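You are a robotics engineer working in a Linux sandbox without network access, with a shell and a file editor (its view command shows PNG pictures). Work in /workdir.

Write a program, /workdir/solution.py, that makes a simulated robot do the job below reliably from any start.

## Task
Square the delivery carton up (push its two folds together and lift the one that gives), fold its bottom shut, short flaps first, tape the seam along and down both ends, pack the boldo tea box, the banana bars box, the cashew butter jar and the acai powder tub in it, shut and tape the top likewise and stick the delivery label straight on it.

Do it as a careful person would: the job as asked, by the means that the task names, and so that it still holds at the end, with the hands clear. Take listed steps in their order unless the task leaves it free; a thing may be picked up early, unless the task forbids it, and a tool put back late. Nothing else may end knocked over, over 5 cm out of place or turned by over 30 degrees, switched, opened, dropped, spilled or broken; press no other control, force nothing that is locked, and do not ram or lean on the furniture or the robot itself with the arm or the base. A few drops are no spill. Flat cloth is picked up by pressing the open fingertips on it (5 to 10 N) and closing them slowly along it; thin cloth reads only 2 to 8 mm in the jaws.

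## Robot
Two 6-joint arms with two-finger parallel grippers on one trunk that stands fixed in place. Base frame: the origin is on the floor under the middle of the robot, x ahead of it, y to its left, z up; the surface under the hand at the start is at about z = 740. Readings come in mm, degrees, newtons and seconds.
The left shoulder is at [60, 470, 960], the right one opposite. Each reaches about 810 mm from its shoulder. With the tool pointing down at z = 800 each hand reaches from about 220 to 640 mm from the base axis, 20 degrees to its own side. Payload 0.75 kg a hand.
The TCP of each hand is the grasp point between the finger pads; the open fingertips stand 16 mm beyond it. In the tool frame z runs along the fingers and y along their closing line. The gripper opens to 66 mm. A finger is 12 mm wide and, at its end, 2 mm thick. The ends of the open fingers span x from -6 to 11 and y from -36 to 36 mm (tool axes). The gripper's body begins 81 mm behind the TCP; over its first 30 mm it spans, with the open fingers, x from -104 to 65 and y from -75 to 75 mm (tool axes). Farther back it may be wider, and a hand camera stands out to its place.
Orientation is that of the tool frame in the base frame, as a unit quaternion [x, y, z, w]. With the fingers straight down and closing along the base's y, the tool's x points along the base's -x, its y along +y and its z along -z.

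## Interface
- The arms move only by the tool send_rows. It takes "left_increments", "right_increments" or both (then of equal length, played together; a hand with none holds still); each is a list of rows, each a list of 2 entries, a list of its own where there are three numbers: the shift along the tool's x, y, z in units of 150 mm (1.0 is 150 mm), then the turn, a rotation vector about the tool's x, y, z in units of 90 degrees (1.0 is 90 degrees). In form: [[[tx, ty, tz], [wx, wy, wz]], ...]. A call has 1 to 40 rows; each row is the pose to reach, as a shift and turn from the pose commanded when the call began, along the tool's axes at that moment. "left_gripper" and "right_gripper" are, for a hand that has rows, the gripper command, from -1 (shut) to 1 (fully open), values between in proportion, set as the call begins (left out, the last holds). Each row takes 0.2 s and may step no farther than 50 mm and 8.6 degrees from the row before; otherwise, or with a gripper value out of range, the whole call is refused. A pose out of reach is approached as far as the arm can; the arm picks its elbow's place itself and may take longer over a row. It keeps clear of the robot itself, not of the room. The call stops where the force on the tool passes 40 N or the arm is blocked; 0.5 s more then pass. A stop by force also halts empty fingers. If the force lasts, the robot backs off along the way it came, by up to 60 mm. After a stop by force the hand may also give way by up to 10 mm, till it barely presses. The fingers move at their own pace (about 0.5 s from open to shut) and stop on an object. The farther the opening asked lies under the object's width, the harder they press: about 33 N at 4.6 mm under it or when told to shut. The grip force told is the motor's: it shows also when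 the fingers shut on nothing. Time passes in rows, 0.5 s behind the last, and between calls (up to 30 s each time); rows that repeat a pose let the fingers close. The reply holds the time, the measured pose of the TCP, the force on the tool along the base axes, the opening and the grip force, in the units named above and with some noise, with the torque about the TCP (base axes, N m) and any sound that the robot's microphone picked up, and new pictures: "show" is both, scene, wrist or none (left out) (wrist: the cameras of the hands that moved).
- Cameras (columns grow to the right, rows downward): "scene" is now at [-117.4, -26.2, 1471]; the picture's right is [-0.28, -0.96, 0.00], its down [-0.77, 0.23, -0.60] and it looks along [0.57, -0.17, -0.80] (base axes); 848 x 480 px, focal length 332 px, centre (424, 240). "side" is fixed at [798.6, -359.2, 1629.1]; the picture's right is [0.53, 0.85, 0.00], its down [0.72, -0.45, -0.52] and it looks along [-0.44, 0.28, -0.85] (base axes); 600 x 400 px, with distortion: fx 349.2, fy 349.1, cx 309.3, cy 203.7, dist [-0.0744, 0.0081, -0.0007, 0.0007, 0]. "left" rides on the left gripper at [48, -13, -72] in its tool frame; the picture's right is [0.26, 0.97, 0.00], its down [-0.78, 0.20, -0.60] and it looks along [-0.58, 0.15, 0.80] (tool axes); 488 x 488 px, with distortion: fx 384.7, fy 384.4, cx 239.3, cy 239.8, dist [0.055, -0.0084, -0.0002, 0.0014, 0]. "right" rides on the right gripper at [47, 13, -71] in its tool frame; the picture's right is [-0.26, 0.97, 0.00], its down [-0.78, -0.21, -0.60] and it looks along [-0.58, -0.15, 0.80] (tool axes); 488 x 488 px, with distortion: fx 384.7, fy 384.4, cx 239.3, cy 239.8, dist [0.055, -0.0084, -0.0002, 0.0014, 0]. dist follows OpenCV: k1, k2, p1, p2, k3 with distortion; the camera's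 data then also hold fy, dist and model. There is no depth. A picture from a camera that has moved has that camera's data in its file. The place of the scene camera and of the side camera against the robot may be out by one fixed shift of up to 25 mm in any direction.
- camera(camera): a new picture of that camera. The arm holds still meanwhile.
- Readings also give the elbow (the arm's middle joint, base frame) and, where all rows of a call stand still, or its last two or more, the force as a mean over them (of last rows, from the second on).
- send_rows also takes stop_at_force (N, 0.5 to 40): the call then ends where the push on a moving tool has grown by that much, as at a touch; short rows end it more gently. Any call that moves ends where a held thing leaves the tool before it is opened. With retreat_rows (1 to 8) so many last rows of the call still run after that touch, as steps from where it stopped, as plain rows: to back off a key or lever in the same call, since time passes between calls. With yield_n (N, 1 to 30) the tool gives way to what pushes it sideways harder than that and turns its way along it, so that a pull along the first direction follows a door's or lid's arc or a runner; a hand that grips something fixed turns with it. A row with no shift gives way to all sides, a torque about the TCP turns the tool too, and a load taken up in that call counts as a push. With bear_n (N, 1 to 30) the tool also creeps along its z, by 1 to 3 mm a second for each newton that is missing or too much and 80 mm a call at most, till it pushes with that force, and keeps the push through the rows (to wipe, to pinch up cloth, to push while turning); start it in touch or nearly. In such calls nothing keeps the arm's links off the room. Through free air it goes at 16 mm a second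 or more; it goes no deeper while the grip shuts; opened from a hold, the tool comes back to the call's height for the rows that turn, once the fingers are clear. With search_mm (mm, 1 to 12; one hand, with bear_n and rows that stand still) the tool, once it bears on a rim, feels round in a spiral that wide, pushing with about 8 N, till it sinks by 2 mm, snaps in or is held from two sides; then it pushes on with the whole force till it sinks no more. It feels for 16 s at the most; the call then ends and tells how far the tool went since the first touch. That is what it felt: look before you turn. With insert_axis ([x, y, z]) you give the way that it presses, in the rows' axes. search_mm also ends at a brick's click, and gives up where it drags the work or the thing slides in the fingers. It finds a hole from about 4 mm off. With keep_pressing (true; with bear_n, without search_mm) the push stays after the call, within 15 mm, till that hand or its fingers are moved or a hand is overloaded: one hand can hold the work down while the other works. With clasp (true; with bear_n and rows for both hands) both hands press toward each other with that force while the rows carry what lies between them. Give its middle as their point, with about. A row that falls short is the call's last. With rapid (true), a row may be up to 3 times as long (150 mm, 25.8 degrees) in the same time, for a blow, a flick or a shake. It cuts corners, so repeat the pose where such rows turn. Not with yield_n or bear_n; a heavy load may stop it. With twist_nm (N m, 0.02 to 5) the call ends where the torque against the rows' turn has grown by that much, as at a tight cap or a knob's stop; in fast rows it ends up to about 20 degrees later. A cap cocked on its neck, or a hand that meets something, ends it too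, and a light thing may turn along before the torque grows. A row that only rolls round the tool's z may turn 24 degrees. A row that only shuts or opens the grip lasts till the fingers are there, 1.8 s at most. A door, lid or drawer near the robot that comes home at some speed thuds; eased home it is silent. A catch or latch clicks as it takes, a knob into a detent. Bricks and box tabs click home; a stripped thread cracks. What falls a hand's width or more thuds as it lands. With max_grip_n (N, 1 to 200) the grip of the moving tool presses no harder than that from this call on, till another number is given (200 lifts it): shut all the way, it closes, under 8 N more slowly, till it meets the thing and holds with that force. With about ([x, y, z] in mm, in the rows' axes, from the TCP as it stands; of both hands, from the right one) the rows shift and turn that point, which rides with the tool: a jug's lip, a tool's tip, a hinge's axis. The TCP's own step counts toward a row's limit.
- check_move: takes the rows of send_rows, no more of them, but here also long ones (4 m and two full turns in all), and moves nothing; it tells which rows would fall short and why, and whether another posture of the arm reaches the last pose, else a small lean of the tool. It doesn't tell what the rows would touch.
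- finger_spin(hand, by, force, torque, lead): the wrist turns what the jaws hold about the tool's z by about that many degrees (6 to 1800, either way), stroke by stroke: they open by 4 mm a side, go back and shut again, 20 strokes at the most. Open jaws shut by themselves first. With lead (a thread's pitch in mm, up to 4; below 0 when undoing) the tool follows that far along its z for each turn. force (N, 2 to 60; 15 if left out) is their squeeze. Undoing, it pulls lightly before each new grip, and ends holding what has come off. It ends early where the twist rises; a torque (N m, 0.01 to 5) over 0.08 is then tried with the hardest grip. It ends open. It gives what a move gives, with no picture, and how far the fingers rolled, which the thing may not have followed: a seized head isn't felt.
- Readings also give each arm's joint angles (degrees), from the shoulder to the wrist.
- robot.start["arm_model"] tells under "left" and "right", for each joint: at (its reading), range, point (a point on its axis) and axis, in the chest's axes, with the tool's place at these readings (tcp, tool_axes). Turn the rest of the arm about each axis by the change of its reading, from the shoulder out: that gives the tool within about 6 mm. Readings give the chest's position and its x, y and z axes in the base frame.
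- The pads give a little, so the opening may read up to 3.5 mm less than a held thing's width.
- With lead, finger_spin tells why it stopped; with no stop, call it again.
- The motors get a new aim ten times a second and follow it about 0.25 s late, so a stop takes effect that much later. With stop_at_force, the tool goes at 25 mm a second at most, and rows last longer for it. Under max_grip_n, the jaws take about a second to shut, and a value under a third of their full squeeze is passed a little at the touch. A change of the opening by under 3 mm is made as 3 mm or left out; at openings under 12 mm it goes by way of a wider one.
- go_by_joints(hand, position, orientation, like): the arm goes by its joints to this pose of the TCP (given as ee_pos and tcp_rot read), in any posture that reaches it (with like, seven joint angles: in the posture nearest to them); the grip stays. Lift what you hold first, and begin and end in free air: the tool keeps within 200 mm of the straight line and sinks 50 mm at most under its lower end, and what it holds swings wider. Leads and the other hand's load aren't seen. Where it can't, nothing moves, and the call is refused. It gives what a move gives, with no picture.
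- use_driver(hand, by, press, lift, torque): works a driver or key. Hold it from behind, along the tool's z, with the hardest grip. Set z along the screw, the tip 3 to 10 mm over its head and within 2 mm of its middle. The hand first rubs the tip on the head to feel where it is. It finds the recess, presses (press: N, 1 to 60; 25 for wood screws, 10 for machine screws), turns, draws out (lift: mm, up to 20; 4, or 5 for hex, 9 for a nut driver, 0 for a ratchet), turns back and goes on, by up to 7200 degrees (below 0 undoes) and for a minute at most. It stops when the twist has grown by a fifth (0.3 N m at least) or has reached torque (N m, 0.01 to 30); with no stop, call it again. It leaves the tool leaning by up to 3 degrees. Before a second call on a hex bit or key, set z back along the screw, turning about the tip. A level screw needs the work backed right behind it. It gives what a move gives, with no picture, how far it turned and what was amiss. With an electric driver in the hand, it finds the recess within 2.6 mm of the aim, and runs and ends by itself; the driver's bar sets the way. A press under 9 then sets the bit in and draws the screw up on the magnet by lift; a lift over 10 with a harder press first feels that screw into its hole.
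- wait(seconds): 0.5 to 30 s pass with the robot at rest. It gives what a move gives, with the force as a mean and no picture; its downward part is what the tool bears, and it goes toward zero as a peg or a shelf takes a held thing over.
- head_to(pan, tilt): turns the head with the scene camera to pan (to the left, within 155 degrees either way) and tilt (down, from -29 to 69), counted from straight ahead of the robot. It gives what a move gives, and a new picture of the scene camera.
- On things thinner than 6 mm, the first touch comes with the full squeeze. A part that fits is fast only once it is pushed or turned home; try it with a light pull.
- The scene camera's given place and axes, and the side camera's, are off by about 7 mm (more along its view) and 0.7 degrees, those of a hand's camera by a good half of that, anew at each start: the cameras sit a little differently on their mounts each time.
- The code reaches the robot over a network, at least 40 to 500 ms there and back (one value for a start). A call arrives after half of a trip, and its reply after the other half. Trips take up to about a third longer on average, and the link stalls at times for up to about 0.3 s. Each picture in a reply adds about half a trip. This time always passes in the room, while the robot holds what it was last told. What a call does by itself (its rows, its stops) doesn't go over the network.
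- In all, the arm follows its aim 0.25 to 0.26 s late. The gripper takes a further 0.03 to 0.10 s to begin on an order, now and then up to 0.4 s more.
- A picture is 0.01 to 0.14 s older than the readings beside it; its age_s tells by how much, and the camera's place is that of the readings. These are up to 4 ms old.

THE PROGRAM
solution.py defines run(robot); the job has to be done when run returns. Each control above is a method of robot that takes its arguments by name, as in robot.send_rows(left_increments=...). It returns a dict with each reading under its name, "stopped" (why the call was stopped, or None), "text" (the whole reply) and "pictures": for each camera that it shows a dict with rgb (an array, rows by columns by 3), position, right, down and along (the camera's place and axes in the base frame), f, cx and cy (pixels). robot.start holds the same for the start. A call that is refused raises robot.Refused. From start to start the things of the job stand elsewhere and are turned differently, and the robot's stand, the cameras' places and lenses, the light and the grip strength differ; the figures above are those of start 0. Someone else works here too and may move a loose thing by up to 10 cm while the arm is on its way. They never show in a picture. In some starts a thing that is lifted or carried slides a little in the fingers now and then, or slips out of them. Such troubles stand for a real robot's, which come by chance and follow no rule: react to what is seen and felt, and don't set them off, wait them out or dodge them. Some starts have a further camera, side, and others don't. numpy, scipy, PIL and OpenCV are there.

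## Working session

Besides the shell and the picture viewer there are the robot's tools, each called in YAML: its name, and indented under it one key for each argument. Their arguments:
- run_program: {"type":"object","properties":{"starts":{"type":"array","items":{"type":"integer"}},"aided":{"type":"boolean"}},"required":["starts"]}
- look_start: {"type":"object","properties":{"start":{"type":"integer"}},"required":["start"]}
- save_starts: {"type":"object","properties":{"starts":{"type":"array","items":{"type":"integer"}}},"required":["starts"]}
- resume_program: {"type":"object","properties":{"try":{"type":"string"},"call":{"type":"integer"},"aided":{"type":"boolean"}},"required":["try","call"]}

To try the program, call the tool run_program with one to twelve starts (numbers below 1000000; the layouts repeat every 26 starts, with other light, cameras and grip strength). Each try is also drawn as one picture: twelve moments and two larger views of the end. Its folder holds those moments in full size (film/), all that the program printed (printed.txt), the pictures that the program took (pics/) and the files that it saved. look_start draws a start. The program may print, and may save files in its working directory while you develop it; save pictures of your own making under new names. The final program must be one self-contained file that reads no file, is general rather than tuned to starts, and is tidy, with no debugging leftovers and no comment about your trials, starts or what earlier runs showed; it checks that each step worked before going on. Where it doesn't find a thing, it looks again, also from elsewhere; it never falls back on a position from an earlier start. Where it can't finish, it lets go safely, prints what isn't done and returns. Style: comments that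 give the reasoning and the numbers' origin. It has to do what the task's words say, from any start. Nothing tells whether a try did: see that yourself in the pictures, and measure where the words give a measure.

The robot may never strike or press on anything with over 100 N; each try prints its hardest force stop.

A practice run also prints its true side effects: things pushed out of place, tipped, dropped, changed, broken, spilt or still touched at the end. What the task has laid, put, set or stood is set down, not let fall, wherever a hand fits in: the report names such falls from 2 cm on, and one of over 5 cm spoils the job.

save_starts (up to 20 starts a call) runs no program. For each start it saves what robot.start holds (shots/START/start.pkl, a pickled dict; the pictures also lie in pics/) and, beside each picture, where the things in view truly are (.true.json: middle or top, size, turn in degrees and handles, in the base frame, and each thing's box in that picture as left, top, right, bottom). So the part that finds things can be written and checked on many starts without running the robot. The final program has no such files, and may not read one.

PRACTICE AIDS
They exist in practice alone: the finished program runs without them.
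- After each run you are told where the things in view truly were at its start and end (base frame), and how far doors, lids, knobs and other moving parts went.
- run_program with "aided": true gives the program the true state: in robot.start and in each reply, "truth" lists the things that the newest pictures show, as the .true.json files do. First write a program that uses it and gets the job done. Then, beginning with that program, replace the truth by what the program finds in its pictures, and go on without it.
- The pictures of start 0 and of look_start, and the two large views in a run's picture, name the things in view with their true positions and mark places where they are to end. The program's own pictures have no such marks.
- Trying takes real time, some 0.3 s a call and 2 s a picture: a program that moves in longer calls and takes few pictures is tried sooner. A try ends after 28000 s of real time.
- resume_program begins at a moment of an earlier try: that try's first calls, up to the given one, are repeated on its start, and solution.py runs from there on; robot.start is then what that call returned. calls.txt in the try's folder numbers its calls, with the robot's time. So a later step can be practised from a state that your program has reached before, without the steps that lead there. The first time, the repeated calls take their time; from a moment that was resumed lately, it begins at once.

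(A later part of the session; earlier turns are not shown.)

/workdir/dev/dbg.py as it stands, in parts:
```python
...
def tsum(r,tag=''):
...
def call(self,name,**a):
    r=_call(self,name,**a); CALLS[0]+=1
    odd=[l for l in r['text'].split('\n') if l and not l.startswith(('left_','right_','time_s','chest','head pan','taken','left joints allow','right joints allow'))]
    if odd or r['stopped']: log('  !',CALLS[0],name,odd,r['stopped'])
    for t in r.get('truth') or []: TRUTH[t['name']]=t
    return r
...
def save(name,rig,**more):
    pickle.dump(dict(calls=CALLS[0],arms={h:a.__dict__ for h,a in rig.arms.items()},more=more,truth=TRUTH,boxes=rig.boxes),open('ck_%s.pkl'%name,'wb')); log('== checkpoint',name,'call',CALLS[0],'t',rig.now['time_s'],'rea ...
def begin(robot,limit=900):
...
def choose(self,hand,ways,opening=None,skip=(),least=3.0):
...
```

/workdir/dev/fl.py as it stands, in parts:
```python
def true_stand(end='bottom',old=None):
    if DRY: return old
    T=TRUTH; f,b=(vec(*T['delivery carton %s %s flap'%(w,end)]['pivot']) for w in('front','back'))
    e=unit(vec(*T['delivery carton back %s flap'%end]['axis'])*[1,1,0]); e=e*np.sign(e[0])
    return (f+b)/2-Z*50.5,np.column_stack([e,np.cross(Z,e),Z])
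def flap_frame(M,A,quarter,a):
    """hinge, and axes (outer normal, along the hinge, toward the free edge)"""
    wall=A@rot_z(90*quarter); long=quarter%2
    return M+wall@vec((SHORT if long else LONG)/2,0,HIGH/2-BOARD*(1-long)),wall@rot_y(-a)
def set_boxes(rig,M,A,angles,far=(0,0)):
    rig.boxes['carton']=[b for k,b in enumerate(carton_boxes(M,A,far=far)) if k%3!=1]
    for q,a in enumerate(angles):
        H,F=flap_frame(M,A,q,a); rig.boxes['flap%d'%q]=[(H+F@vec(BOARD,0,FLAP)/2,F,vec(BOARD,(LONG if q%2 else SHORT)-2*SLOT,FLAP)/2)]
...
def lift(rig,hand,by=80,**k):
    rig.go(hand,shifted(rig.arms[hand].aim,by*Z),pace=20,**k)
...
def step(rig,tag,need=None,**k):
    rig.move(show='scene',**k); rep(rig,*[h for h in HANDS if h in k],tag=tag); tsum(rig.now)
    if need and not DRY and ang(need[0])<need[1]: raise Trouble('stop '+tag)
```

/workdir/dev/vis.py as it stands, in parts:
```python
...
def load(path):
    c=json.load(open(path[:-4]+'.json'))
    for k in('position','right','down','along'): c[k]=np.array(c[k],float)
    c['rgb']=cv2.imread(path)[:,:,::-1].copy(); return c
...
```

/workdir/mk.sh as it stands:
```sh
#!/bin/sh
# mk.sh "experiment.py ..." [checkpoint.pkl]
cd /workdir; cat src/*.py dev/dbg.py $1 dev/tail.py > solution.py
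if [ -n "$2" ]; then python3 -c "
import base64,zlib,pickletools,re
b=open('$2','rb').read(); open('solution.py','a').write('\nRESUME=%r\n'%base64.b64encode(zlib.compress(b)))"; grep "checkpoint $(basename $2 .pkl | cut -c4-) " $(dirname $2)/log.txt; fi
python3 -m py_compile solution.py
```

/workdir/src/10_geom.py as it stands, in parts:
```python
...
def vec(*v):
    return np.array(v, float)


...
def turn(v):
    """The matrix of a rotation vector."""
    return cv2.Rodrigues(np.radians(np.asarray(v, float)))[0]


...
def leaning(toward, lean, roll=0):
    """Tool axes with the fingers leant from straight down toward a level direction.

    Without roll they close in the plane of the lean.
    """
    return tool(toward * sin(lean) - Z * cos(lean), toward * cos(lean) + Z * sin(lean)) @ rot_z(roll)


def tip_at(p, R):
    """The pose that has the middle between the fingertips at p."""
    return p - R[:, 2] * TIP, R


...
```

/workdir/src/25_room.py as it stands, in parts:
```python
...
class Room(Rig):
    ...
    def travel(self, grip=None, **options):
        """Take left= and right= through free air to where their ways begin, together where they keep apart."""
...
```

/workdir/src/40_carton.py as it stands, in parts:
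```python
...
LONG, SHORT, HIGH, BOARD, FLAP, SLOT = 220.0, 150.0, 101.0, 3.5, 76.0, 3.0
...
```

```bash
cd /workdir; cat dev/dbg.py dev/tail.py dev/sq.py dev/e19.py dev/e20.py
```

```text
# ================= development only
import os,pickle,signal,sys,threading,time,base64,zlib,traceback
np.set_printoptions(precision=1, suppress=True, linewidth=170)
def watchdog(seconds):
    def bite():
        threading.Event().wait(seconds); log('WATCHDOG'); os._exit(3)
    threading.Thread(target=bite,daemon=True).start(); signal.alarm(int(seconds)+30)
T0=time.time()
def log(*a):
    with open('log.txt','a') as f: print(*a,file=f)
TRUTH={}
def tsum(r,tag=''):
    T={t['name'].replace('delivery carton','C').strip():t for t in r.get('truth') or []}
    s='  TRUE '+str(tag)+' '
    if 'C inside' in T: s+='in%s y%s '%(T['C inside']['top'],T['C inside']['yaw'])
    if 'C' in T: s+='C%s y%s tilt%s '%(T['C']['centre'],T['C']['yaw'],T['C']['tilt'])
    for w in('left','right'):
        if 'C %s wall'%w in T: s+='W=%d '%(T['C %s wall'%w]['now']); break
    for e in('bottom','top'):
        s+=e[0].upper()+':'+','.join(w[0]+(str(int(T['C %s %s flap'%(w,e)]['now'])) if 'C %s %s flap'%(w,e) in T else '?') for w in('left','right','front','back'))+' '
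    log(s.replace('.0','')); return T
CALLS=[0]; RIG=[]; DRY=globals().get('DRY',False)
_call=Rig.call
def call(self,name,**a):
    r=_call(self,name,**a); CALLS[0]+=1
    odd=[l for l in r['text'].split('\n') if l and not l.startswith(('left_','right_','time_s','chest','head pan','taken','left joints allow','right joints allow'))]
    if odd or r['stopped']: log('  !',CALLS[0],name,odd,r['stopped'])
    for t in r.get('truth') or []: TRUTH[t['name']]=t
    return r
Rig.call=call
def rep(rig,*hands,tag=''):
    for h in hands:
        p,R=rig.pose(h)
        log(' ',tag,h[0].upper(),'#%d t%.0f'%(CALLS[0],rig.now['time_s']),'p',p,'miss',rig.miss(h),turn_of(R@rig.arms[h].aim[1].T),'F',vec(*rig.now[h+'_ft_force']).round(),'q',rig.joints(h).round().astype(int),'o',rig.opening(h))
def save(name,rig,**more):
    pickle.dump(dict(calls=CALLS[0],arms={h:a.__dict__ for h,a in rig.arms.items()},more=more,truth=TRUTH,boxes=rig.boxes),open('ck_%s.pkl'%name,'wb')); log('== checkpoint',name,'call',CALLS[0],'t',rig.now['time_s'],'real',round(time.time()-T0))
def begin(robot,limit=900):
    watchdog(limit); rig=Room(robot); more={}; RIG[:]=[rig]
    for t in robot.start.get('truth') or []: TRUTH[t['name']]=t
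    if 'RESUME' in globals():
        d=pickle.loads(zlib.decompress(base64.b64decode(RESUME))); CALLS[0]=d['calls']; more=d['more']; TRUTH.update(d['truth']); rig.boxes=d.get('boxes',rig.boxes)
        for h in HANDS: rig.arms[h].__dict__.update(d['arms'][h])
    else:
        rig.arms['left'].zero=vec(0.45,0.07,0.29,-1.91,0.44,-0.3); rig.arms['right'].zero=vec(-0.29,0.12,0,1.63,0.19,-0.5)
        for h in HANDS: rig.swing(h,rig.joints(h)+vec(0,-2,-2,0,4,0))
    return rig,more
def tips(rig,tag,C=np.zeros(3),e=X):
    o=[]; n=np.cross(Z,e)
    for h in HANDS:
        p,R=rig.pose(h); t=p+R[:,2]*TIP-C; o+=[h[0],vec(t@e,t@n,t[2]),vec(*rig.now[h+'_ft_force']).round()]
    log(tag,CALLS[0],*o)
CAM={'left':(vec(48,-13,-72),vec(-.58,.15,.80)),'right':(vec(47,13,-71),vec(-.58,-.15,.80))}
def view(rig,hand,eye,target):
    c,a=CAM[hand]; d=unit(target-eye); Rs=[turn(d*roll)@tool(d,Y+.01*X)@tool(a,Y).T for roll in range(0,360,10)]
    rig.travel(**{hand:rig.choose(hand,[[(eye-R@c,R)] for R in Rs])},show='wrist'); return shot(rig,hand)
def shot(rig,hand,r=None):
    c=dict((r or rig.now)['pictures'][hand]); (p,R),(p0,R0)=rig.pose(hand),rig.read_pose(hand); M=R@R0.T
    c['position']=p+M@(vec(*c['position'])-p0)
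    for k in('right','down','along'): c[k]=M@vec(*c[k])
    return c
def gunpose(roller,T,h,off=vec(185.5,-31.5,0)):
    u=-(T*cos(h)+Z*sin(h)); a=np.cross(Z,T); w=np.cross(a,u)
    return roller-u*off[0]-w*off[1]-a*off[2],np.column_stack([-u,w,-a])
def gtrue(rig,tag=''):
    t=[t for t in rig.now.get('truth') or [] if 'gun' in t['name']]; p,R=rig.pose('right')
    log('  GUN',tag,[(R.T@(vec(*t['centre'])-p),R.T@(vec(*t['handles'][0])-p)) for t in t],[t for t in rig.now.get('truth') or [] if 'tape' in t['name'] and 'gun' not in t['name']])
def true_room(rig):
    for n,t in TRUTH.items():
        if 'size' in t and 'centre' in t and 'carton' not in n and 'gun' not in n: rig.boxes[n]=[(vec(*t['centre']),rot_z(t['yaw']),vec(*t['size'])/2)]
_choose=Room.choose
def choose(self,hand,ways,opening=None,skip=(),least=3.0):
    ways=list(ways); g=self.gauge(hand,opening,skip)
    try: w=_choose(self,hand,ways,opening,skip,least)
    except Trouble:
        if QUIET[0]: raise
        W=[Way(w,posture(hand,w[0],b)) for w in ways for b in(1,-1) if all(posture(hand,p,b) is not None for p in w)]
        J=[self.judge(hand,w,g)[0] for w in W]; log('  gaps',hand,len(W),'of',len(ways),np.round(sorted(J)[-8:]))
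        if J and max(J)>-1e9: why(self,hand,W[int(np.argmax(J))],opening,skip)
        else: log(['x' if posture(hand,p) is None else posture(hand,p).round() for p in ways[0]])
        raise
    if DRY: log('  chose',hand,[i for i,v in enumerate(ways) if v[0] is w[0] and v[-1] is w[-1]],'of',len(ways),'gap %.0f'%self.judge(hand,w,g)[0],w.start.round())
    return w
Room.choose=choose; QUIET=[False]
def goto(rig,hand,*poses,**k): return rig.travel(**{hand:rig.choose(hand,[[p] for p in poses],least=-5)},**k)
def why(rig,hand,w,opening=None,skip=()):
    names=[n for n in list(rig.boxes)+list(HANDS) if n not in skip and n!=hand]; rig.boxes['_']=[(vec(0,0,-1e4),np.eye(3),vec(1,1,1))]
    for n in names:
        g=rig.gauge(hand,opening,[m for m in list(rig.boxes)+list(HANDS) if m not in(n,'_')]); v=vec(*[g(posture(hand,p,w.start[4])) for p in w])
        if v.min()<10: log('   ',n,v.round())
    del rig.boxes['_']
GUN0=(vec(471,-591,769)+rot_z(13)@vec(-45,-18,0),rot_z(13))

def true_front():
    """middle of the front wall's inner face, and axes (toward its right end, inward, toward the bottom)"""
    T=TRUTH; b,t=T['delivery carton front bottom flap'],T['delivery carton front top flap']
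    e=-unit(b['axis']); C=vec(*b['pivot'])+np.cross(Z,e)*50.5; C[2]=740
    return C,unit(e*[1,1,0])

_run=run
def run(robot):
    try: _run(robot)
    except Exception: log(''.join(traceback.format_exc().splitlines(True)[-1:]+[l for l in traceback.format_exc().splitlines(True) if "File" in l][-5:]))
    log('END calls',CALLS[0],'real',round(time.time()-T0))
def true_flat():
    a=vec(*TRUTH['delivery carton left wall']['pivot']); b=vec(*TRUTH['delivery carton back wall']['pivot']); e=unit((b-a)*[1,1,0]); C=a-e*40; C[2]=740
    return C,e
def square(rig,C,e):
    n=np.cross(Z,e); rig.boxes['carton']=[(C+75*e+6*Z,np.column_stack([e,n,Z]),vec(185,126,6))]
    P=lambda s,z:C+e*s+Z*z
    def F(a,lean,ds=0,dz=0):
        y=-e*cos(lean)+Z*sin(lean)
        return tip_at(P(111+150*cos(a)+ds,2.8+150*sin(a)+dz)+26*y,leaning(-e,lean))
    L=rig.choose('left',[[tip_at(P(s,z),leaning(rot_z(y)@e,44,r)) for s,z in((-125,40),(-120,1),(-112,1))] for y in(0,10,20,30,-10) for r in(0,180)],0,('table','carton'))
    RL=L[0][1]
    rig.travel(left=L,right=rig.choose('right',[[F(2,42,15,35),F(2,42),F(45,36),F(85,0)]],50,('table','carton')),grip=dict(left=0,right=50))
    rig.move(left=L[1:3],right=[F(2,42,7),F(2,42)],pace=[15,4])
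    rig.move(left=[L[2]]*4,right=[F(a,42) for a in(2,2,6,16)],pace=6,push=dict(left=e*28,right=-e*28),show='scene'); tsum(rig.now)
    if TRUTH['delivery carton left wall']['now']<10 and not DRY: raise Trouble('flat')
    for As,f in((((30,40),(45,36)),14),(((60,30),(80,20)),6)):
        u=-e*cos(As[1][0]*.4)-Z*sin(As[1][0]*.4)
        rig.move(left=[L[2]]*len(As),right=[F(*a) for a in As],pace=18,push=dict(left=e*f,right=u*f))
    rig.go('right',F(85,0,0,2),pace=8,push=-8*Z)
    rig.go('left',[tip_at(P(-140,40),RL),tip_at(P(-200,130),RL),tip_at(P(-270,200),RL)])
    rig.boxes['carton']=carton_boxes(P(0,78.5),np.column_stack([e,Z,-n]))
def true_flat():
    a=vec(*TRUTH['delivery carton left wall']['pivot']); b=vec(*TRUTH['delivery carton back wall']['pivot']); e=unit((b-a)*[1,1,0]); C=a-e*40; C[2]=740
    return C,e
def square(rig,C,e):
    n=np.cross(Z,e); rig.boxes['carton']=[(C+75*e+6*Z,np.column_stack([e,n,Z]),vec(185,126,6))]
    P=lambda s,z:C+e*s+Z*z
    def F(a,lean,ds=0,dz=0):
        y=-e*cos(lean)+Z*sin(lean)
        return tip_at(P(111+150*cos(a)+ds,2.8+150*sin(a)+dz)+26*y,leaning(-e,lean))
    L=rig.choose('left',[[tip_at(P(s,z),leaning(rot_z(y)@e,44,r)) for s,z in((-125,40),(-120,1),(-112,1))] for y in(0,10,20,30,-10) for r in(0,180)],0,('table','carton'))
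    RL=L[0][1]
    rig.travel(left=L,right=rig.choose('right',[[F(2,42,15,35),F(2,42),F(45,36),F(85,0)]],50,('table','carton')),grip=dict(left=0,right=50))
    rig.move(left=L[1:3],right=[F(2,42,7),F(2,42)],pace=[15,4])
    rig.move(left=[L[2]]*4,right=[F(a,42) for a in(2,2,6,16)],pace=6,push=dict(left=e*28,right=-e*28),show='scene'); tsum(rig.now)
    if TRUTH['delivery carton left wall']['now']<10 and not DRY: raise Trouble('flat')
    for As,f in((((30,40),(45,36)),14),(((60,30),(80,20)),6)):
        u=-e*cos(As[1][0]*.4)-Z*sin(As[1][0]*.4)
        rig.move(left=[L[2]]*len(As),right=[F(*a) for a in As],pace=18,push=dict(left=e*f,right=u*f))
    rig.go('right',F(85,0,0,2),pace=8,push=-8*Z)
    rig.go('left',[tip_at(P(-140,40),RL),tip_at(P(-200,130),RL),tip_at(P(-270,200),RL)])
    rig.boxes['carton']=carton_boxes(P(0,78.5),np.column_stack([e,Z,-n]))
def run(robot):
    rig,m=begin(robot)
    t=TRUTH['acai powder tub']; g=vec(*t['centre'])+Z*10; d=vec(598,-30,g[2])
    w=rig.choose('right',[[(p,leaning(rot_z(a)@X,l,r)) for p in(g+60*Z,g,g+20*Z,d+20*Z,d,d+70*Z)] for l in(40,45,50) for a in(40,25) for r in(90,-90)],66,('acai powder tub','table','leaflet'))
    rig.travel(right=w); rig.go('right',w[1],pace=25); rig.grip(right=0,force=24,rows=6); rig.go('right',w[2:5],pace=30); rig.grip(right=66); rig.go('right',w[5]); t['centre']=d-10*Z; true_room(rig)
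    C,e=true_flat(); c=C+75*e; d=vec(430,-160,740)-75*Y; D=tool(-Z,X)
    goto(rig,'right',tip_at(c+40*Z,D)); rig.go('right',[tip_at(c+10*Z,D),tip_at(d+10*Z,rot_z(2)@D)],pace=12,push=-10*Z); rig.go('right',tip_at(d+150*Z-100*Y,D),show='scene')
    C,e=(vec(430,-160,740),-Y) if DRY else true_flat(); log(C,e); square(rig,C,e); save('held',rig,C=C,e=e); n=np.cross(Z,e); C=C+e*4
    P=lambda s,z:C+e*s+Z*z
    V=lambda a,dz=0:tip_at(P(107-26+150*cos(a),5+150*sin(a)+dz),leaning(-e,0))
    rig.go('right',[V(a) for a in (90,100,115,128)],pace=15,push=-6*Z,show='scene'); tsum(rig.now); rep(rig,'right')
    rig.call('wait',seconds=20)
    rig.go('right',[V(115),V(100),V(90)],pace=12,push=-4*Z,show='scene'); tsum(rig.now)
    rig.go('right',[V(90,10),V(90,50)],pace=[2,20],show='scene'); tsum(rig.now)
    rig.call('wait',seconds=5); tsum(rig.call('camera',camera='scene'))
    save('square',rig)
    C,e=(C,e) if DRY else true_front(); n=np.cross(Z,e); a=90 if DRY else TRUTH['delivery carton left wall']['now']
    M=P(75*cos(a),78.5); A=np.column_stack([e,Z,-n]); rig.boxes['carton']=carton_boxes(M,A)
    g=P(75*cos(a),5.2+150*sin(a))-n*84
    ways=[]
    for az in(20,10,0,30):
        for up in(Z,-Z):
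            R=tool(rot_z(az)@n-0.1*Z,up); w=[tip_at(g-n*55,tool(rot_z(az)@n-0.4*Z,up)),tip_at(g,R)]
            for t,yaw,z in((0,0,110),(30,0,165),(60,-20,175),(95,-45,165),(95,-90,155),(92,-90,127)):
                T=rot_z(yaw)@turn(-e*t); w.append(tip_at(vec(*(M[:2]+(vec(420,-170)-M[:2])*t/92),740+z)+T@(g-M),T@R))
            ways.append(w)
    w=rig.choose('right',ways,40,('carton',))
    rig.travel(right=w,grip=dict(right=40),show='scene'); rig.go('right',w[1],pace=20); rig.grip(right=0,rows=4); rep(rig,'right')
    for k in range(2,8):
        rig.go('right',w[k],pace=25 if k<7 else 10,show='scene'); tsum(rig.now)
    rig.grip(right=40); rig.go('right',shifted(w[-1],80*Z),show='scene'); tsum(rig.now)
    save('flipped',rig)
def true_stand(end='bottom'):
    T=TRUTH; f,b=(vec(*T['delivery carton %s %s flap'%(w,end)]['pivot']) for w in('front','back'))
    e=unit(vec(*T['delivery carton back %s flap'%end]['axis'])*[1,1,0]); e=e*np.sign(e[0])
    return (f+b)/2-Z*50.5,np.column_stack([e,np.cross(Z,e),Z])
def flap_frame(M,A,quarter,a):
    """hinge, and axes (outer normal, along the hinge, toward the free edge)"""
    wall=A@rot_z(90*quarter); long=quarter%2
    return M+wall@vec((SHORT if long else LONG)/2,0,HIGH/2-BOARD*(1-long)),wall@rot_y(-a)
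def fold_short(rig,M,A,quarter,upto=120,hold=0,hand='right'):
    ways=[]
    for lean in(0,10,-10,20,-20):
        for roll in(1,-1):
            def at(a,b,opening,lean,up=0):
                H,F=flap_frame(M,A,quarter,a); G=flap_frame(M,A,quarter,b)[1]
                R=tool(G@vec(0,sin(lean),-cos(lean)),roll*G[:,0])
                return tip_at(H+F@vec(BOARD,0,55)-G[:,0]*opening/2+up*Z,R)
            ways.append([at(0,0,3.5,lean,50)]+[at(a,a,3.5,lean*k) for a,k in((0,1),(17,1),(34,1),(50,1))]+[at(a,b,30,lean*k) for a,b,k in((50,35,.7),(70,20,.3),(90,5,0),(105,0,0),(upto,0,0))]+[at(90,0,30,0,50)])
    w=rig.choose(hand,ways,30,('carton',))
    rig.travel(**{hand:w},grip={hand:30}); rig.go(hand,w[1],pace=20); rig.grip(**{hand:0},rows=3)
    rig.go(hand,w[2:5],pace=10,show='scene'); rep(rig,hand); tsum(rig.now)
    rig.grip(**{hand:30},rows=2)
    rig.go(hand,w[5:10],pace=10,show='scene'); rep(rig,hand); tsum(rig.now)
    if hold: rig.call('wait',seconds=hold)
    rig.go(hand,w[10],pace=15,show='scene'); tsum(rig.now)
def run(robot):
    rig,m=begin(robot)
    C,e=(vec(425,-167,740),-Y) if DRY else true_front(); n=np.cross(Z,e); a=83
    P=lambda s,z:C+e*s+Z*z
    M=P(75*cos(a),78.5); A=np.column_stack([e,Z,-n]); rig.boxes['carton']=carton_boxes(M,A)
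    g=P(75*cos(a),5.2+150*sin(a))-n*84
    ways=[]
    for az in(20,10,0,30):
        for up in(Z,-Z):
            R=tool(rot_z(az)@n-0.1*Z,up); w=[tip_at(g-n*55,tool(rot_z(az)@n-0.4*Z,up)),tip_at(g,R)]
            for t,yaw,z in((0,0,110),(30,0,165),(60,-20,175),(90,-55,165),(90,-112,155),(89,-112,126)):
                T=rot_z(yaw)@turn(-e*t); w.append(tip_at(vec(*(M[:2]+(vec(435,-125)-M[:2])*t/90),740+z)+T@(g-M),T@R))
            ways.append(w)
    w=rig.choose('right',ways,40,('carton',))
    rig.travel(right=w,grip=dict(right=40)); rig.go('right',w[1],pace=20); rig.grip(right=0,rows=4)
    rig.go('right',w[2:],pace=[25]*5+[8])
    rig.grip(right=40); rig.go('right',shifted(w[-1],80*Z),show='scene'); tsum(rig.now)
    M,A=(vec(435,-125,866),rot_z(-20)) if DRY else true_stand(); log(M,A[:,0]); rig.boxes['carton']=carton_boxes(M,A)
    save('flipped',rig,M=M,A=A)
    fold_short(rig,M,A,0,hold=10); M,A=(M,A) if DRY else true_stand(); fold_short(rig,M,A,2,hold=10)
    M,A=(M,A) if DRY else true_stand(); rig.boxes['carton']=carton_boxes(M,A,(70,0))
    save('short',rig,M=M,A=A)
    W={}
    for hand,q in(('left',1),('right',3)):
        ways=[]
        for lean in(45,55):
            for roll in(90,-90):
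                R=leaning(-flap_frame(M,A,q,0)[1][:,0],lean,roll); at=lambda a,off=0:tip_at(flap_frame(M,A,q,a)[0]+flap_frame(M,A,q,a)[1]@vec(BOARD+4+off,0,52)-A[:,0]*60,R)
                ways.append([at(0,25)]+[at(a) for a in(0,15,30,45,60,75,88)])
        W[hand]=rig.choose(hand,ways,50,('carton',)+HANDS)
    rig.travel(**W,grip=dict(left=50,right=50))
    for k in(1,3,5,7):
        rig.move(**{h:w[k:k+2] for h,w in W.items()},pace=7,show='scene'); rep(rig,*HANDS); tsum(rig.now)
    save('long',rig,M=M,A=A)
```

```bash
cd /workdir; cat dev/fl.py dev/e23.py dry.py sh.py; cat runs/037_start0/log.txt
```

```text
def true_stand(end='bottom',old=None):
    if DRY: return old
    T=TRUTH; f,b=(vec(*T['delivery carton %s %s flap'%(w,end)]['pivot']) for w in('front','back'))
    e=unit(vec(*T['delivery carton back %s flap'%end]['axis'])*[1,1,0]); e=e*np.sign(e[0])
    return (f+b)/2-Z*50.5,np.column_stack([e,np.cross(Z,e),Z])
def flap_frame(M,A,quarter,a):
    """hinge, and axes (outer normal, along the hinge, toward the free edge)"""
    wall=A@rot_z(90*quarter); long=quarter%2
    return M+wall@vec((SHORT if long else LONG)/2,0,HIGH/2-BOARD*(1-long)),wall@rot_y(-a)
def set_boxes(rig,M,A,angles,far=(0,0)):
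    rig.boxes['carton']=[b for k,b in enumerate(carton_boxes(M,A,far=far)) if k%3!=1]
    for q,a in enumerate(angles):
        H,F=flap_frame(M,A,q,a); rig.boxes['flap%d'%q]=[(H+F@vec(BOARD,0,FLAP)/2,F,vec(BOARD,(LONG if q%2 else SHORT)-2*SLOT,FLAP)/2)]
def fold(rig,hand,M,A,quarter,pinch,upto,along=0,leans=(0,10,-10,20,-20),r=55,opening=30,start=0,keep=False,end=0):
    ways=[]; A2=np.arange(pinch,upto,18.)[1:].tolist()+[upto]
    for lean,last in itertools.product(leans,(8,-8)):
        for roll in(1,-1):
            def at(a,b,gap,lean,up=0):
                H,F=flap_frame(M,A,quarter,a); G=flap_frame(M,A,quarter,b)[1]
                R=tool(G@vec(0,sin(lean),-cos(lean)),roll*G[:,0])
                return tip_at(H+F@vec(BOARD,along,r)-G[:,0]*gap/2+up*Z,R)
            k=lambda a:np.clip((95-a)/(95-pinch),0,1)
            ways.append([at(0,12*(pinch>0),3.5,lean,45)]+[at(a,a+6*(pinch>0),3.5,lean) for a in np.linspace(0,pinch,4)]+[at(pinch,pinch*.8,opening,lean)]+[at(a,pinch*.8*k(a)+end*(1-k(a)),opening,lean if keep else lean*k(a)+last*(1-k(a))) for a in A2])
    w=rig.choose(hand,ways,opening,('flap%d'%quarter,)+(('flap0','flap2','flap3') if quarter%2 else ()),least=-7)
    rig.travel(**{hand:w},grip={hand:opening}); rig.go(hand,w[1],pace=20)
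    if pinch:
        rig.grip(**{hand:0},rows=3)
        rig.go(hand,w[2:5],pace=10,show='scene'); rep(rig,hand); tsum(rig.now)
        rig.grip(**{hand:opening},rows=2)
    rig.go(hand,w[5:],pace=10,show='scene'); rep(rig,hand); tsum(rig.now)
    return w
def lift(rig,hand,by=80,**k):
    rig.go(hand,shifted(rig.arms[hand].aim,by*Z),pace=20,**k)
def hook_ways(M,A,quarter,upto,along=0,leans=(0,8,-8,16,-16),end=10,start=0,r_end=54):
    ways=[]
    for lean in leans:
        for roll in(1,-1):
            def at(a,out=0,down=0):
                H,F=flap_frame(M,A,quarter,a); b=np.interp(a,(48,95),(25,end)); G=flap_frame(M,A,quarter,b)[1]
                p=H+F@vec(BOARD,along,FLAP-down)-flap_frame(M,A,quarter,max(a,48))[1]@vec(0,0,FLAP-np.interp(a,(80,110),(54,r_end)))+G[:,0]*2
                return tip_at(p+out*flap_frame(M,A,quarter,0)[1][:,0],tool(G@vec(0,sin(lean),-cos(lean)),roll*G[:,0]))
            ways.append([at(start,15,-35),at(start,15),at(start)]+[at(a,0,np.interp(a,(0,25,50),(5,4,0))) for a in np.r_[np.arange(start+3,upto,15.),upto]])
    return ways
def ang(name): return 0 if DRY else TRUTH['delivery carton %s flap'%name]['now']
def vee_ways(M,A,quarter,along,upto=92,start=0,leans=(45,52,38),yaws=(0,12,-12),opening=56,r0=62):
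    ways=[]; inward=-flap_frame(M,A,quarter,0)[1][:,0]
    for lean,yaw,roll in itertools.product(leans,yaws,(0,180)):
        R=leaning(rot_z(yaw)@inward,lean); end=(opening+2)*cos(lean)*cos(yaw)-BOARD-1
        def at(a,off=0):
            H,F=flap_frame(M,A,quarter,a)
            return tip_at(H+F@vec(BOARD+1+off,along,np.interp(a,(30,85),(r0,end)))-R[:,1]*(opening/2+1),R@rot_z(roll))
        ways.append([at(start,25)]+[at(a) for a in np.linspace(start,upto,7)])
    return ways
def pinch_ways(M,A,quarter,pinch,upto,along=0,leans=(0,10,-10,20,-20),r=55,r_end=None,opening=30,keep=False,end=0):
    ways=[]; A2=np.linspace(pinch,upto,7)[1:]
    for lean,last,roll in itertools.product(leans,(4,-4),(1,-1)):
        def at(a,b,gap,lean,up=0):
            H,F=flap_frame(M,A,quarter,a); G=flap_frame(M,A,quarter,b)[1]
            return tip_at(H+F@vec(BOARD,along,np.interp(a,(50,90),(r,r_end or r)))-G[:,0]*gap/2+up*Z,tool(G@vec(0,sin(lean),-cos(lean)),roll*G[:,0]))
        k=lambda a:np.clip((95-a)/(95-pinch),0,1)
        ways.append([at(0,12*(pinch>0),3.5,lean,45)]+[at(a,a+6*(pinch>0),3.5,lean) for a in np.linspace(0,pinch,4)]+[at(pinch,pinch*.8,opening,lean)]+[at(a,pinch*.8*k(a)+end*(1-k(a)),opening,lean if keep else lean*k(a)+last*(1-k(a))) for a in A2])
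    return ways
def step(rig,tag,need=None,**k):
    rig.move(show='scene',**k); rep(rig,*[h for h in HANDS if h in k],tag=tag); tsum(rig.now)
    if need and not DRY and ang(need[0])<need[1]: raise Trouble('stop '+tag)
def run(robot):
    rig,m=begin(robot,1500); S=m['M'],m['A']
    set_boxes(rig,*S,(0,0,0,0))
    R=rig.choose('right',pinch_ways(*S,0,40,133,along=8,r_end=42,end=14),30,('flap0',),least=-7)
    L=rig.choose('left',vee_ways(*S,2,-22,98),56,('flap2','carton','right'))
    rig.travel(left=L,right=R,grip=dict(left=56,right=30)); rig.go('right',R[1],pace=20); rig.grip(right=0)
    step(rig,'a',('right bottom',20),left=L[1:5],right=R[1:5],pace=10)
    step(rig,'b',('right bottom',70),left=L[5:],pace=10,push=dict(left=-12*Z))
    rig.grip(right=30,rows=2)
    step(rig,'c',('left bottom',70),right=R[5:9],pace=10)
    step(rig,'d',('left bottom',110),right=R[9:],pace=10,push=dict(right=-10*Z))
    rig.call('wait',seconds=10); lift(rig,'right',50,show='scene'); tsum(rig.now); S=true_stand(old=S); set_boxes(rig,*S,(88,0,90,0)); save('short',rig,S=S)
    R=rig.choose('right',vee_ways(*S,3,-50,90,r0=66),56,('flap3','flap2','carton'),least=-3)
    rig.travel(right=R,grip=dict(right=56))
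    step(rig,'e',('back bottom',15),right=R[1:4],pace=10)
    step(rig,'f',('back bottom',80),right=R[4:],pace=10,push=dict(right=-18*Z))
    rig.go('left',L[-2:3:-1]+[shifted(L[4],20*Z-30*S[1][:,0])],pace=15,show='scene'); tsum(rig.now); S=true_stand(old=S); set_boxes(rig,*S,(90,0,90,90)); save('three',rig,S=S)
    L=rig.choose('left',pinch_ways(*S,1,0,90,along=75,leans=(-45,-52,-60),r=60,opening=32,keep=True),32,('flap0','flap1','flap2','flap3','carton'),least=-3)
    rig.travel(left=L,grip=dict(left=32))
    step(rig,'g',('front bottom',15),left=[L[1]]+L[5:8],pace=10)
    step(rig,'h',('front bottom',80),left=L[8:],pace=10,push=dict(left=-18*Z))
    rig.go('right',shifted(R[-1],-60*R[-1][1][:,2]),show='scene'); tsum(rig.now); S=true_stand(old=S); set_boxes(rig,*S,(90,)*4)
    save('shut',rig,S=S)
#!/usr/bin/env python3
"""dry.py [start]: runs solution.py on an ideal fake robot (no physics) to catch planning errors"""
import sys,os,pickle,json,glob,numpy as np
s=int(sys.argv[1]) if len(sys.argv)>1 else 0
G={'__name__':'sol','DRY':True}; exec(compile(open('/workdir/solution.py').read(),'solution.py','exec'),G)
os.makedirs('/tmp/dry',exist_ok=True); os.chdir('/tmp/dry'); open('log.txt','w').close()
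class Fake:
    class Refused(Exception): pass
    def __init__(self):
        self.start=pickle.load(open(f'/workdir/shots/{s}/start.pkl','rb'))
        self.start['truth']=[t for f in glob.glob(f'/workdir/shots/{s}/pics/*.true.json') for t in json.load(open(f))['things']]; self.t=0
    def __getattr__(self,name):
        def f(**a):
            r=dict(self.start,truth=[],text='',stopped=None); rig=G['RIG'][0]
            self.t+=.8+.2*len(a.get('left_increments') or a.get('right_increments') or [])+a.get('seconds',0)
            for h in G['HANDS']:
                if h+'_gripper' in a: self.start[h+'_opening']=r[h+'_opening']=33*(a[h+'_gripper']+1)
                if rig.arms[h].q is None: continue
                q=rig.arms[h].q-rig.arms[h].zero; p,R=G['forward'](h,q)
                r[h+'_ee_pos']=p; r[h+'_tcp_rot']=G['Rotation'].from_matrix(R).as_quat(); r[h+'_joint angles']=np.insert(q,2,0)
            r['time_s']=self.t; return r
        return f
for n in('rep','tips','tsum','gtrue'): G[n]=lambda *a,**k:None
G['run'](Fake()); print(open('log.txt').read())
#!/usr/bin/env python3
"""sh.py pattern [cols] [scale] [crop x0,y0,x1,y1] : montage of the last run's pictures -> v/a.png"""
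import sys,glob,os,cv2,numpy as np
sys.path.insert(0,'/workdir/dev'); from vis import grid
run=os.environ.get('RUN') or sorted(glob.glob('/workdir/runs/*'),key=lambda d:int(os.path.basename(d).split('_')[0]))[-1]
fs=[]
for p in sys.argv[1].split(','): fs+=sorted(glob.glob(f'{run}/pics/{p}.png'))
n=int(sys.argv[2]) if len(sys.argv)>2 else 4; k=float(sys.argv[3]) if len(sys.argv)>3 else 1
ims=[]
for f in fs:
    a=cv2.imread(f)
    if len(sys.argv)>4 and ('scene' in f or 'side' in f): x0,y0,x1,y1=map(int,sys.argv[4].split(',')); a=a[y0:y1,x0:x1]
    if 'left' in f or 'right' in f: a=a[::-1,::-1]
    a=cv2.resize(a,None,fx=k,fy=k,interpolation=cv2.INTER_CUBIC if k>1 else cv2.INTER_AREA)
    cv2.putText(a,os.path.basename(f)[:-4],(4,14),0,.5,(255,0,255),1); ims.append(a)
cv2.imwrite('/workdir/v/a.png',grid(ims,min(n,len(ims)))); print(run,len(ims))
  a L #46 t125 p [334.9 -74.3 945.8] miss [-16.2  -7.8   3.2] [-0.4  0.1 -1.3] F [-7.  9.  3.] q [ 74  36  69 -45  53 -16] o 55.4
  a R #46 t125 p [ 516.1 -153.2  966.8] miss [ 10.8 -14.7  -0.8] [ 0.   0.1 -2. ] F [15.  9. -3.] q [ 47  24  86 -50  51   1] o 2.4
  TRUE  in[461, -146, 914] y163 C[485, -74, 870] y163 tilt90 W=85 B:l43,r15,f-1,b-1 T:l0,r0,f?,b? 
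<run_path>.Trouble: stop a
  File "solution.py", line 765, in run
  File "solution.py", line 745, in run
  File "solution.py", line 738, in step

END calls 46 real 34
```

View /workdir/start0/pics/000_scene.png

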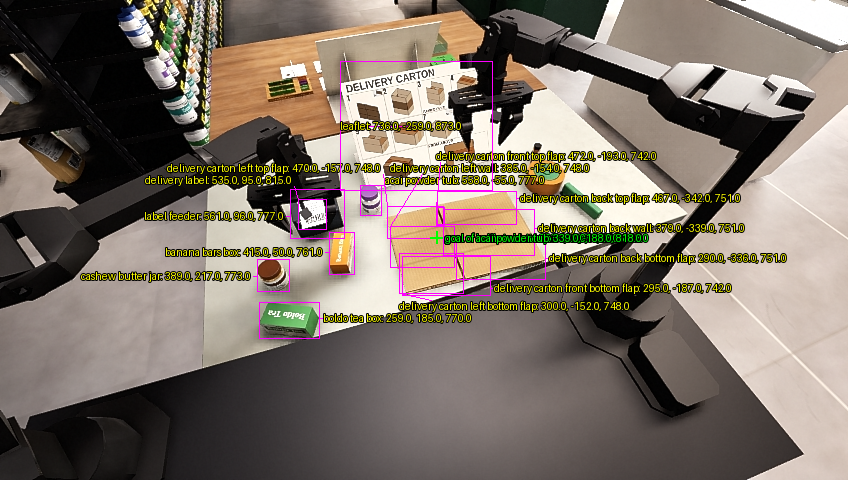

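```bash
cd /workdir; ls runs/037_start0 runs/037_start0/film runs/037_start0/pics; python3 -c "
import json
for t in json.load(open('shots/0/pics/000_scene.true.json'))['things']: print(t)"
```

```text
runs/037_start0:
calls.txt
film
film.png
log.txt
pics
printed.txt
solution.py

runs/037_start0/film:
00_108s.png
01_108s.png
02_109s.png
03_109s.png
04_109s.png
05_116s.png
06_116s.png
07_125s.png
08_125s.png
09_125s.png
10_125s.png
11_125s.png

runs/037_start0/pics:
058_scene.json
058_scene.png
066_scene.json
066_scene.png
{'name': 'boldo tea box', 'centre': [259.0, 185.0, 770.0], 'size': [100.0, 50.0, 60.0], 'yaw': 67.0, 'tilt': 0, 'foot_top_z': [740.0, 800.0], 'box': [259, 302, 319, 338]}
{'name': 'delivery carton inside', 'top': [339.0, -188.0, 818.0], 'size': [208.0, 138.0], 'yaw': -92.0}
{'name': 'banana bars box', 'centre': [415.0, 50.0, 761.0], 'size': [100.0, 45.0, 42.0], 'yaw': -15.0, 'tilt': 0, 'foot_top_z': [740.0, 782.0], 'box': [329, 232, 354, 274]}
{'name': 'cashew butter jar', 'centre': [389.0, 217.0, 773.0], 'size': [54.0, 54.0, 66.0], 'yaw': 52.0, 'tilt': 0, 'foot_top_z': [740.0, 806.0], 'box': [257, 259, 289, 291]}
{'name': 'acai powder tub', 'centre': [558.0, -55.0, 777.0], 'size': [52.0, 52.0, 75.0], 'yaw': 93.0, 'tilt': 0, 'foot_top_z': [740.0, 815.0], 'box': [360, 185, 381, 215]}
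{'name': 'delivery label', 'centre': [535.0, 95.0, 815.0], 'size': [76.0, 114.0, 0.0], 'yaw': -87.0, 'tilt': 0, 'foot_top_z': [814.0, 816.0], 'box': [298, 199, 326, 229]}
{'name': 'label feeder', 'centre': [561.0, 96.0, 777.0], 'size': [120.0, 118.0, 75.0], 'yaw': -87.0, 'tilt': 0, 'foot_top_z': [740.0, 815.0], 'box': [290, 189, 344, 238]}
{'name': 'delivery carton back wall', 'centre': [379.0, -339.0, 751.0], 'moves': 'turns', 'axis': [-1.0, 0.03, 0.0], 'pivot': [375.0, -449.0, 749.0], 'now': 178.0, 'shut_open': [90.0, 0.0], 'box': [443, 209, 534, 255]}
{'name': 'delivery carton back top flap', 'centre': [467.0, -342.0, 751.0], 'handles': [[497.0, -343.0, 751.0]], 'moves': 'turns', 'axis': [0.03, 1.0, 0.0], 'pivot': [429.0, -341.0, 751.0], 'now': 0.0, 'shut_open': [90.0, 0.0], 'box': [437, 191, 516, 224]}
{'name': 'delivery carton back bottom flap', 'centre': [290.0, -336.0, 751.0], 'handles': [[259.0, -371.0, 751.0]], 'moves': 'turns', 'axis': [-0.03, -1.0, 0.0], 'pivot': [328.0, -338.0, 751.0], 'now': 0.0, 'shut_open': [90.0, 0.0], 'box': [456, 237, 545, 279]}
{'name': 'delivery carton left bottom flap', 'centre': [300.0, -152.0, 748.0], 'handles': [[269.0, -175.0, 749.0]], 'moves': 'turns', 'axis': [-0.03, -1.0, 0.03], 'pivot': [338.0, -153.0, 748.0], 'now': 0.0, 'shut_open': [90.0, 0.0], 'box': [399, 253, 463, 293]}
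{'name': 'delivery carton left wall', 'centre': [385.0, -154.0, 748.0], 'moves': 'turns', 'axis': [-1.0, 0.03, 0.0], 'pivot': [382.0, -229.0, 749.0], 'now': 2.0, 'shut_open': [90.0, 0.0], 'box': [390, 226, 454, 267]}
{'name': 'delivery carton front top flap', 'centre': [472.0, -193.0, 742.0], 'handles': [[502.0, -194.0, 742.0]], 'moves': 'turns', 'axis': [-0.03, -1.0, 0.0], 'pivot': [434.0, -191.0, 742.0], 'now': 0.0, 'shut_open': [90.0, 0.0], 'box': [436, 207, 444, 225]}
{'name': 'delivery carton front bottom flap', 'centre': [295.0, -187.0, 742.0], 'handles': [[266.0, -150.0, 742.0]], 'moves': 'turns', 'axis': [0.03, 1.0, 0.0], 'pivot': [333.0, -188.0, 742.0], 'now': 0.0, 'shut_open': [90.0, 0.0], 'box': [402, 256, 490, 295]}
{'name': 'delivery carton left top flap', 'centre': [470.0, -157.0, 748.0], 'handles': [[500.0, -158.0, 748.0]], 'moves': 'turns', 'axis': [0.03, 1.0, -0.03], 'pivot': [432.0, -156.0, 748.0], 'now': 0.0, 'shut_open': [90.0, 0.0], 'box': [387, 206, 443, 238]}
{'name': 'leaflet', 'centre': [736.0, -259.0, 873.0], 'size': [420.0, 193.0, 265.0], 'yaw': -87.0, 'tilt': 0, 'foot_top_z': [740.0, 1005.0], 'box': [340, 61, 492, 190]}
```

```bash
cd /workdir; ./sh.py '*scene' 2 2.2 290,40,520,270; ls v; cat runs/034_start0/log.txt
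```

```text
/workdir/runs/037_start0 2
a.png
b.png
m0.png
m1.png
m2.png
  TRUE  in[451, -125, 911] y161 C[476, -53, 866] y161 tilt90 W=83 B:l0,r0,f0,b-1 T:l?,r?,f0,b? 
[ 442.5 -122.   866.5] [ 0.9 -0.3 -0. ]
== checkpoint flipped call 39 t 109.2 real 201
   R #43 t118 p [ 498.5 -147.1  971.5] miss [ 3.6 -0.9 11.6] [-0.9 -0.8  0.8] F [ 4.  2. 15.] q [ 48  18 100 -65  36  12] o 5.0
  TRUE  in[448, -132, 914] y165 C[469, -57, 870] y165 tilt91 W=84 B:l39,r0,f-1,b0 T:l0,r?,f0,b? 
   R #45 t123 p [ 485.4 -137.1  909.4] miss [-0.1 -0.   4.3] [ 0.4 -0.6  0. ] F [-2. -0.  7.] q [ 38  41  57   0  82 -33] o 30.1
  TRUE  in[436, -128, 911] y168 C[452, -53, 866] y168 tilt90 W=87 B:l117,r0,f-1,b0 T:l0,r?,f1,b-1 
  TRUE  in[438, -130, 911] y168 C[454, -55, 866] y168 tilt90 W=87 B:l72,r0,f-1,b0 T:l0,r?,f0,b? 
   R #51 t142 p [ 379.8 -121.5  961.8] miss [ 1.2 -0.6  1.5] [-0.2 -0.3 -0. ] F [-14.  -8.   1.] q [ 32  42  58  42 108 -39] o 2.4
  TRUE  in[444, -127, 912] y171 C[455, -51, 867] y171 tilt90 W=87 B:l72,r47,f-1,b0 T:l?,r0,f?,b0 
   R #53 t147 p [ 394.5 -121.8  911.8] miss [ 4.2 -1.4  6.7] [ 0.8 -0.9 -0.7] F [3. 0. 8.] q [ 46  28  79   0  72 -32] o 30.2
  TRUE  in[453, -128, 911] y172 C[464, -52, 866] y172 tilt90 W=87 B:l71,r114,f-1,b0 T:l?,r0,f0,b1 
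  TRUE  in[448, -128, 911] y172 C[459, -52, 866] y172 tilt90 W=87 B:l71,r68,f-1,b0 T:l?,r0,f?,b1 
== checkpoint short call 55 t 159.7 real 319
   L #57 t165 p [404.7 -30.8 977.6] miss [ 7.7  7.2 -0.8] [ 0.3 -0.2  0.8] F [-8. 11.  0.] q [  43   32   74 -122  -51   96] o 49.8
   R #57 t165 p [ 376.7 -203.7  979.1] miss [ 2.3 -5.3 -1.3] [-0.1  0.2 -0.7] F [-7. -9. -1.] q [ 23  -1 118  53  49 -90] o 50.4
  TRUE  in[447, -129, 911] y171 C[459, -53, 866] y171 tilt90 W=89 B:l71,r68,f5,b5 T:l?,r?,f0,b1 
   L #58 t166 p [435.4 -30.7 966.2] miss [41.8 32.3 -2. ] [ 0.9 -1.7  3.7] F [-6. 22.  3.] q [  41   36   70 -124  -50   97] o 49.6
   R #58 t166 p [ 395.  -200.6  965.8] miss [ 17.1 -27.2  -4.6] [-1.4 -0.8 -2.4] F [-11. -22.   1.] q [ 24   3 116  52  46 -89] o 50.4
  TRUE  in[446, -125, 911] y170 C[460, -49, 866] y170 tilt90 W=89 B:l71,r68,f7,b7 T:l?,r?,f2,b0 
  ! 59 send_rows ['stops so far: 1', 'stopped in row 4 (left hand): the arm was blocked (hand on something outside); the commanded pose is now the measured one'] stopped in row 4 (left hand): the arm was blocked (hand on something outside); the commanded pose is now the measured one
<run_path>.Trouble: a move was stopped: stopped in row 4 (left hand): the arm was blocked (hand on something outside); the commanded pose is now the measured one
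  File "solution.py", line 735, in run
  File "solution.py", line 730, in run
  File "solution.py", line 331, in move
  File "solution.py", line 296, in play
  File "solution.py", line 268, in lose_track

END calls 59 real 340
```

View /workdir/v/a.png

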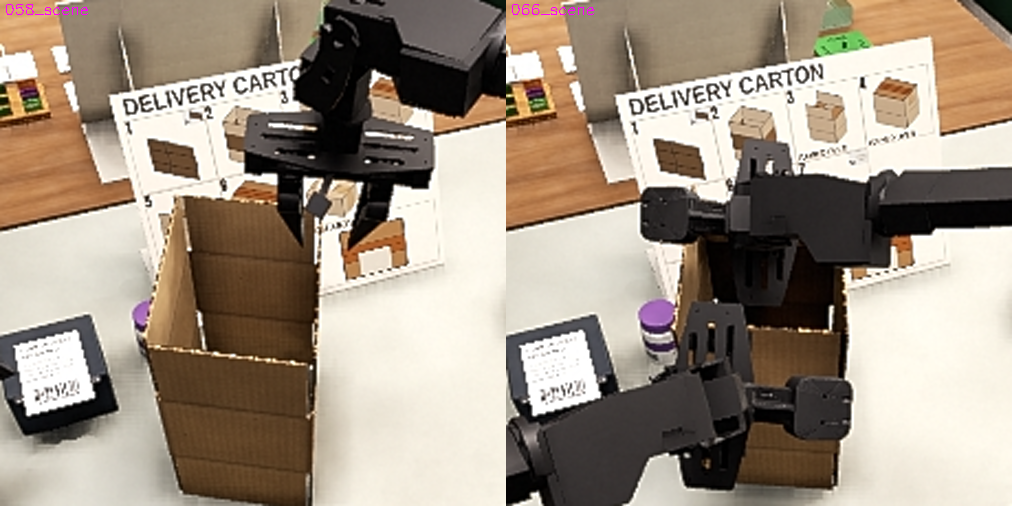

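```bash
cd /workdir; cat > dev/e24.py <<'E'
def press_ways(M,A,q,angles,r=55,along=0,leans=(0,10,20),rolls=(90,-90),tilts=(0,10,-10,20,-20)):
    out=flap_frame(M,A,q,0)[1]; ways=[]
    for lean,tilt,roll in itertools.product(leans,tilts,rolls):
        R=turn(out[:,0]*tilt)@leaning(out[:,0],lean,roll)
        def at(a):
            H,F=flap_frame(M,A,q,a); return tip_at(H+F@vec(BOARD/2,along,r)-out[:,0]*5*np.clip((a-90)/20,-1,1),R)
        ways.append([at(a) for a in angles])
    return ways
def run(robot):
    rig,m=begin(robot,1500); S=m['M'],m['A']
    set_boxes(rig,*S,(70,0,70,0))
    R=rig.choose('right',press_ways(*S,0,(40,70,90,110,125,135,145,152),r=50),0,('flap0',),least=-7)
    rig.travel(right=R,grip=dict(right=0))
    step(rig,'125',right=R[1:5],pace=12)
    for k in(5,6,7): step(rig,'k%d'%k,right=R[k],pace=8)
    step(rig,'up',right=R[6:0:-1],pace=15)
    for hold in(10,30):
        S=true_stand(old=S); set_boxes(rig,*S,(70,0,70,0))
        step(rig,'down',right=R[2:],pace=15); rig.call('wait',seconds=hold)
        step(rig,'up%d'%hold,right=R[6:0:-1],pace=15)
    rig.call('wait',seconds=15); lift(rig,'right',60,show='scene'); tsum(rig.now)
    save('far',rig,S=true_stand(old=S))
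E
./mk.sh "dev/fl.py dev/e24.py" runs/034_start0/ck_short.pkl; ./dry.py
```

```text
== checkpoint short call 55 t 159.7 real 319
  chose right [21] of 30 gap -4 [ 41.  35.  57. -16.  74.  51.]
== checkpoint far call 69 t 80.4 real 0
END calls 69 real 0
```

resume_program:
  try: "034_start0"
  call: 55
  aided: true

```text
start 0: the program ran to its end; ended at 169 s after 5 calls; force stops 1, the hardest at 40 N; side effects: ord carton left bottom is still touched; picture: runs/038_start0/film.png
truly, at the start (base frame, mm): boldo tea box middle [259.0, 185.0, 770.0], turned 67.0 degrees; delivery carton inside top [339.0, -188.0, 818.0], turned -92.0 degrees; banana bars box middle [415.0, 50.0, 761.0], turned -15.0 degrees; cashew butter jar middle [389.0, 217.0, 773.0], turned 52.0 degrees; acai powder tub middle [558.0, -55.0, 777.0], turned 93.0 degrees; delivery label middle [535.0, 95.0, 815.0], turned -87.0 degrees; label feeder middle [561.0, 96.0, 777.0], turned -87.0 degrees; delivery carton back wall middle [379.0, -339.0, 751.0], turned to 178.0 degrees (shut 90.0, open 0.0); delivery carton back top flap middle [467.0, -342.0, 751.0], turned to 0.0 degrees (shut 90.0, open 0.0); delivery carton back bottom flap middle [290.0, -336.0, 751.0], turned to 0.0 degrees (shut 90.0, open 0.0); delivery carton left bottom flap middle [300.0, -152.0, 748.0], turned to 0.0 degrees (shut 90.0, open 0.0); delivery carton left wall middle [385.0, -154.0, 748.0], turned to 2.0 degrees (shut 90.0, open 0.0); delivery carton front top flap middle [472.0, -193.0, 742.0], turned to 0.0 degrees (shut 90.0, open 0.0); delivery carton front bottom flap middle [295.0, -187.0, 742.0], turned to 0.0 degrees (shut 90.0, open 0.0); delivery carton left top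 flap middle [470.0, -157.0, 748.0], turned to 0.0 degrees (shut 90.0, open 0.0); leaflet middle [736.0, -259.0, 873.0], turned -87.0 degrees
truly, at the end (base frame, mm): delivery carton middle [461.0, -43.0, 866.0], turned 169.0 degrees; boldo tea box middle [259.0, 185.0, 770.0], turned 67.0 degrees; delivery carton inside top [447.0, -118.0, 911.0], turned 169.0 degrees; banana bars box middle [428.0, 299.0, 761.0], turned -15.0 degrees; cashew butter jar middle [389.0, 217.0, 773.0], turned 52.0 degrees; acai powder tub middle [600.0, -35.0, 777.0], turned 92.0 degrees; delivery label middle [535.0, 95.0, 815.0], turned -87.0 degrees; delivery carton left bottom flap middle [519.0, -133.0, 916.0], turned to 86.5 degrees (shut 90.0, open 0.0); delivery carton left wall middle [556.0, -140.0, 866.0], turned to 90.0 degrees (shut 90.0, open 0.0); delivery carton front bottom flap middle [462.0, -42.0, 955.0], turned to -1.3 degrees (shut 90.0, open 0.0); delivery carton back bottom flap middle [432.0, -194.0, 955.0], turned to 0.1 degrees (shut 90.0, open 0.0); delivery carton back wall middle [432.0, -194.0, 866.0], turned to 90.0 degrees (shut 90.0, open 0.0); delivery carton right bottom flap middle [372.0, -104.0, 927.0], turned to 68.4 degrees (shut 90.0, open 0.0); delivery carton left top flap middle [556.0, -140.0, 782.0], turned to -0.0 degrees (shut 90.0, open 0.0); delivery carton front top flap middle [461.0, -44.0, 778.0], turned to 1.2 degrees (shut 90.0, open 0.0); delivery carton right wall middle [337.0, -97.0, 866.0], turned to 90.0 degrees (shut 90.0, open 0.0)
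truly, parts that move: delivery carton back wall turns from 90 (shut) to 0 (open) degrees: 178 at the start, 90 to 178 on the way, 90 at the end; delivery carton back top flap turns from 90 (shut) to 0 (open) degrees: 0 at the start, -1.5 to 1.5 on the way, -1.5 at the end; delivery carton back bottom flap turns from 90 (shut) to 0 (open) degrees: 0 at the start, -1.4 to 6.2 on the way, 0.1 at the end; delivery carton left bottom flap turns from 90 (shut) to 0 (open) degrees: 0 at the start, 0 to 120.5 on the way, 86.5 at the end; delivery carton left wall turns from 90 (shut) to 0 (open) degrees: 2 at the start, 2 to 90 on the way, 90 at the end; delivery carton front top flap turns from 90 (shut) to 0 (open) degrees: 0 at the start, 0 to 2.9 on the way, 1.2 at the end; delivery carton front bottom flap turns from 90 (shut) to 0 (open) degrees: 0 at the start, -1.3 to 0 on the way, -1.3 at the end; delivery carton left top flap turns from 90 (shut) to 0 (open) degrees: 0 at the start, 0 to 0 on the way, -0 at the end
```

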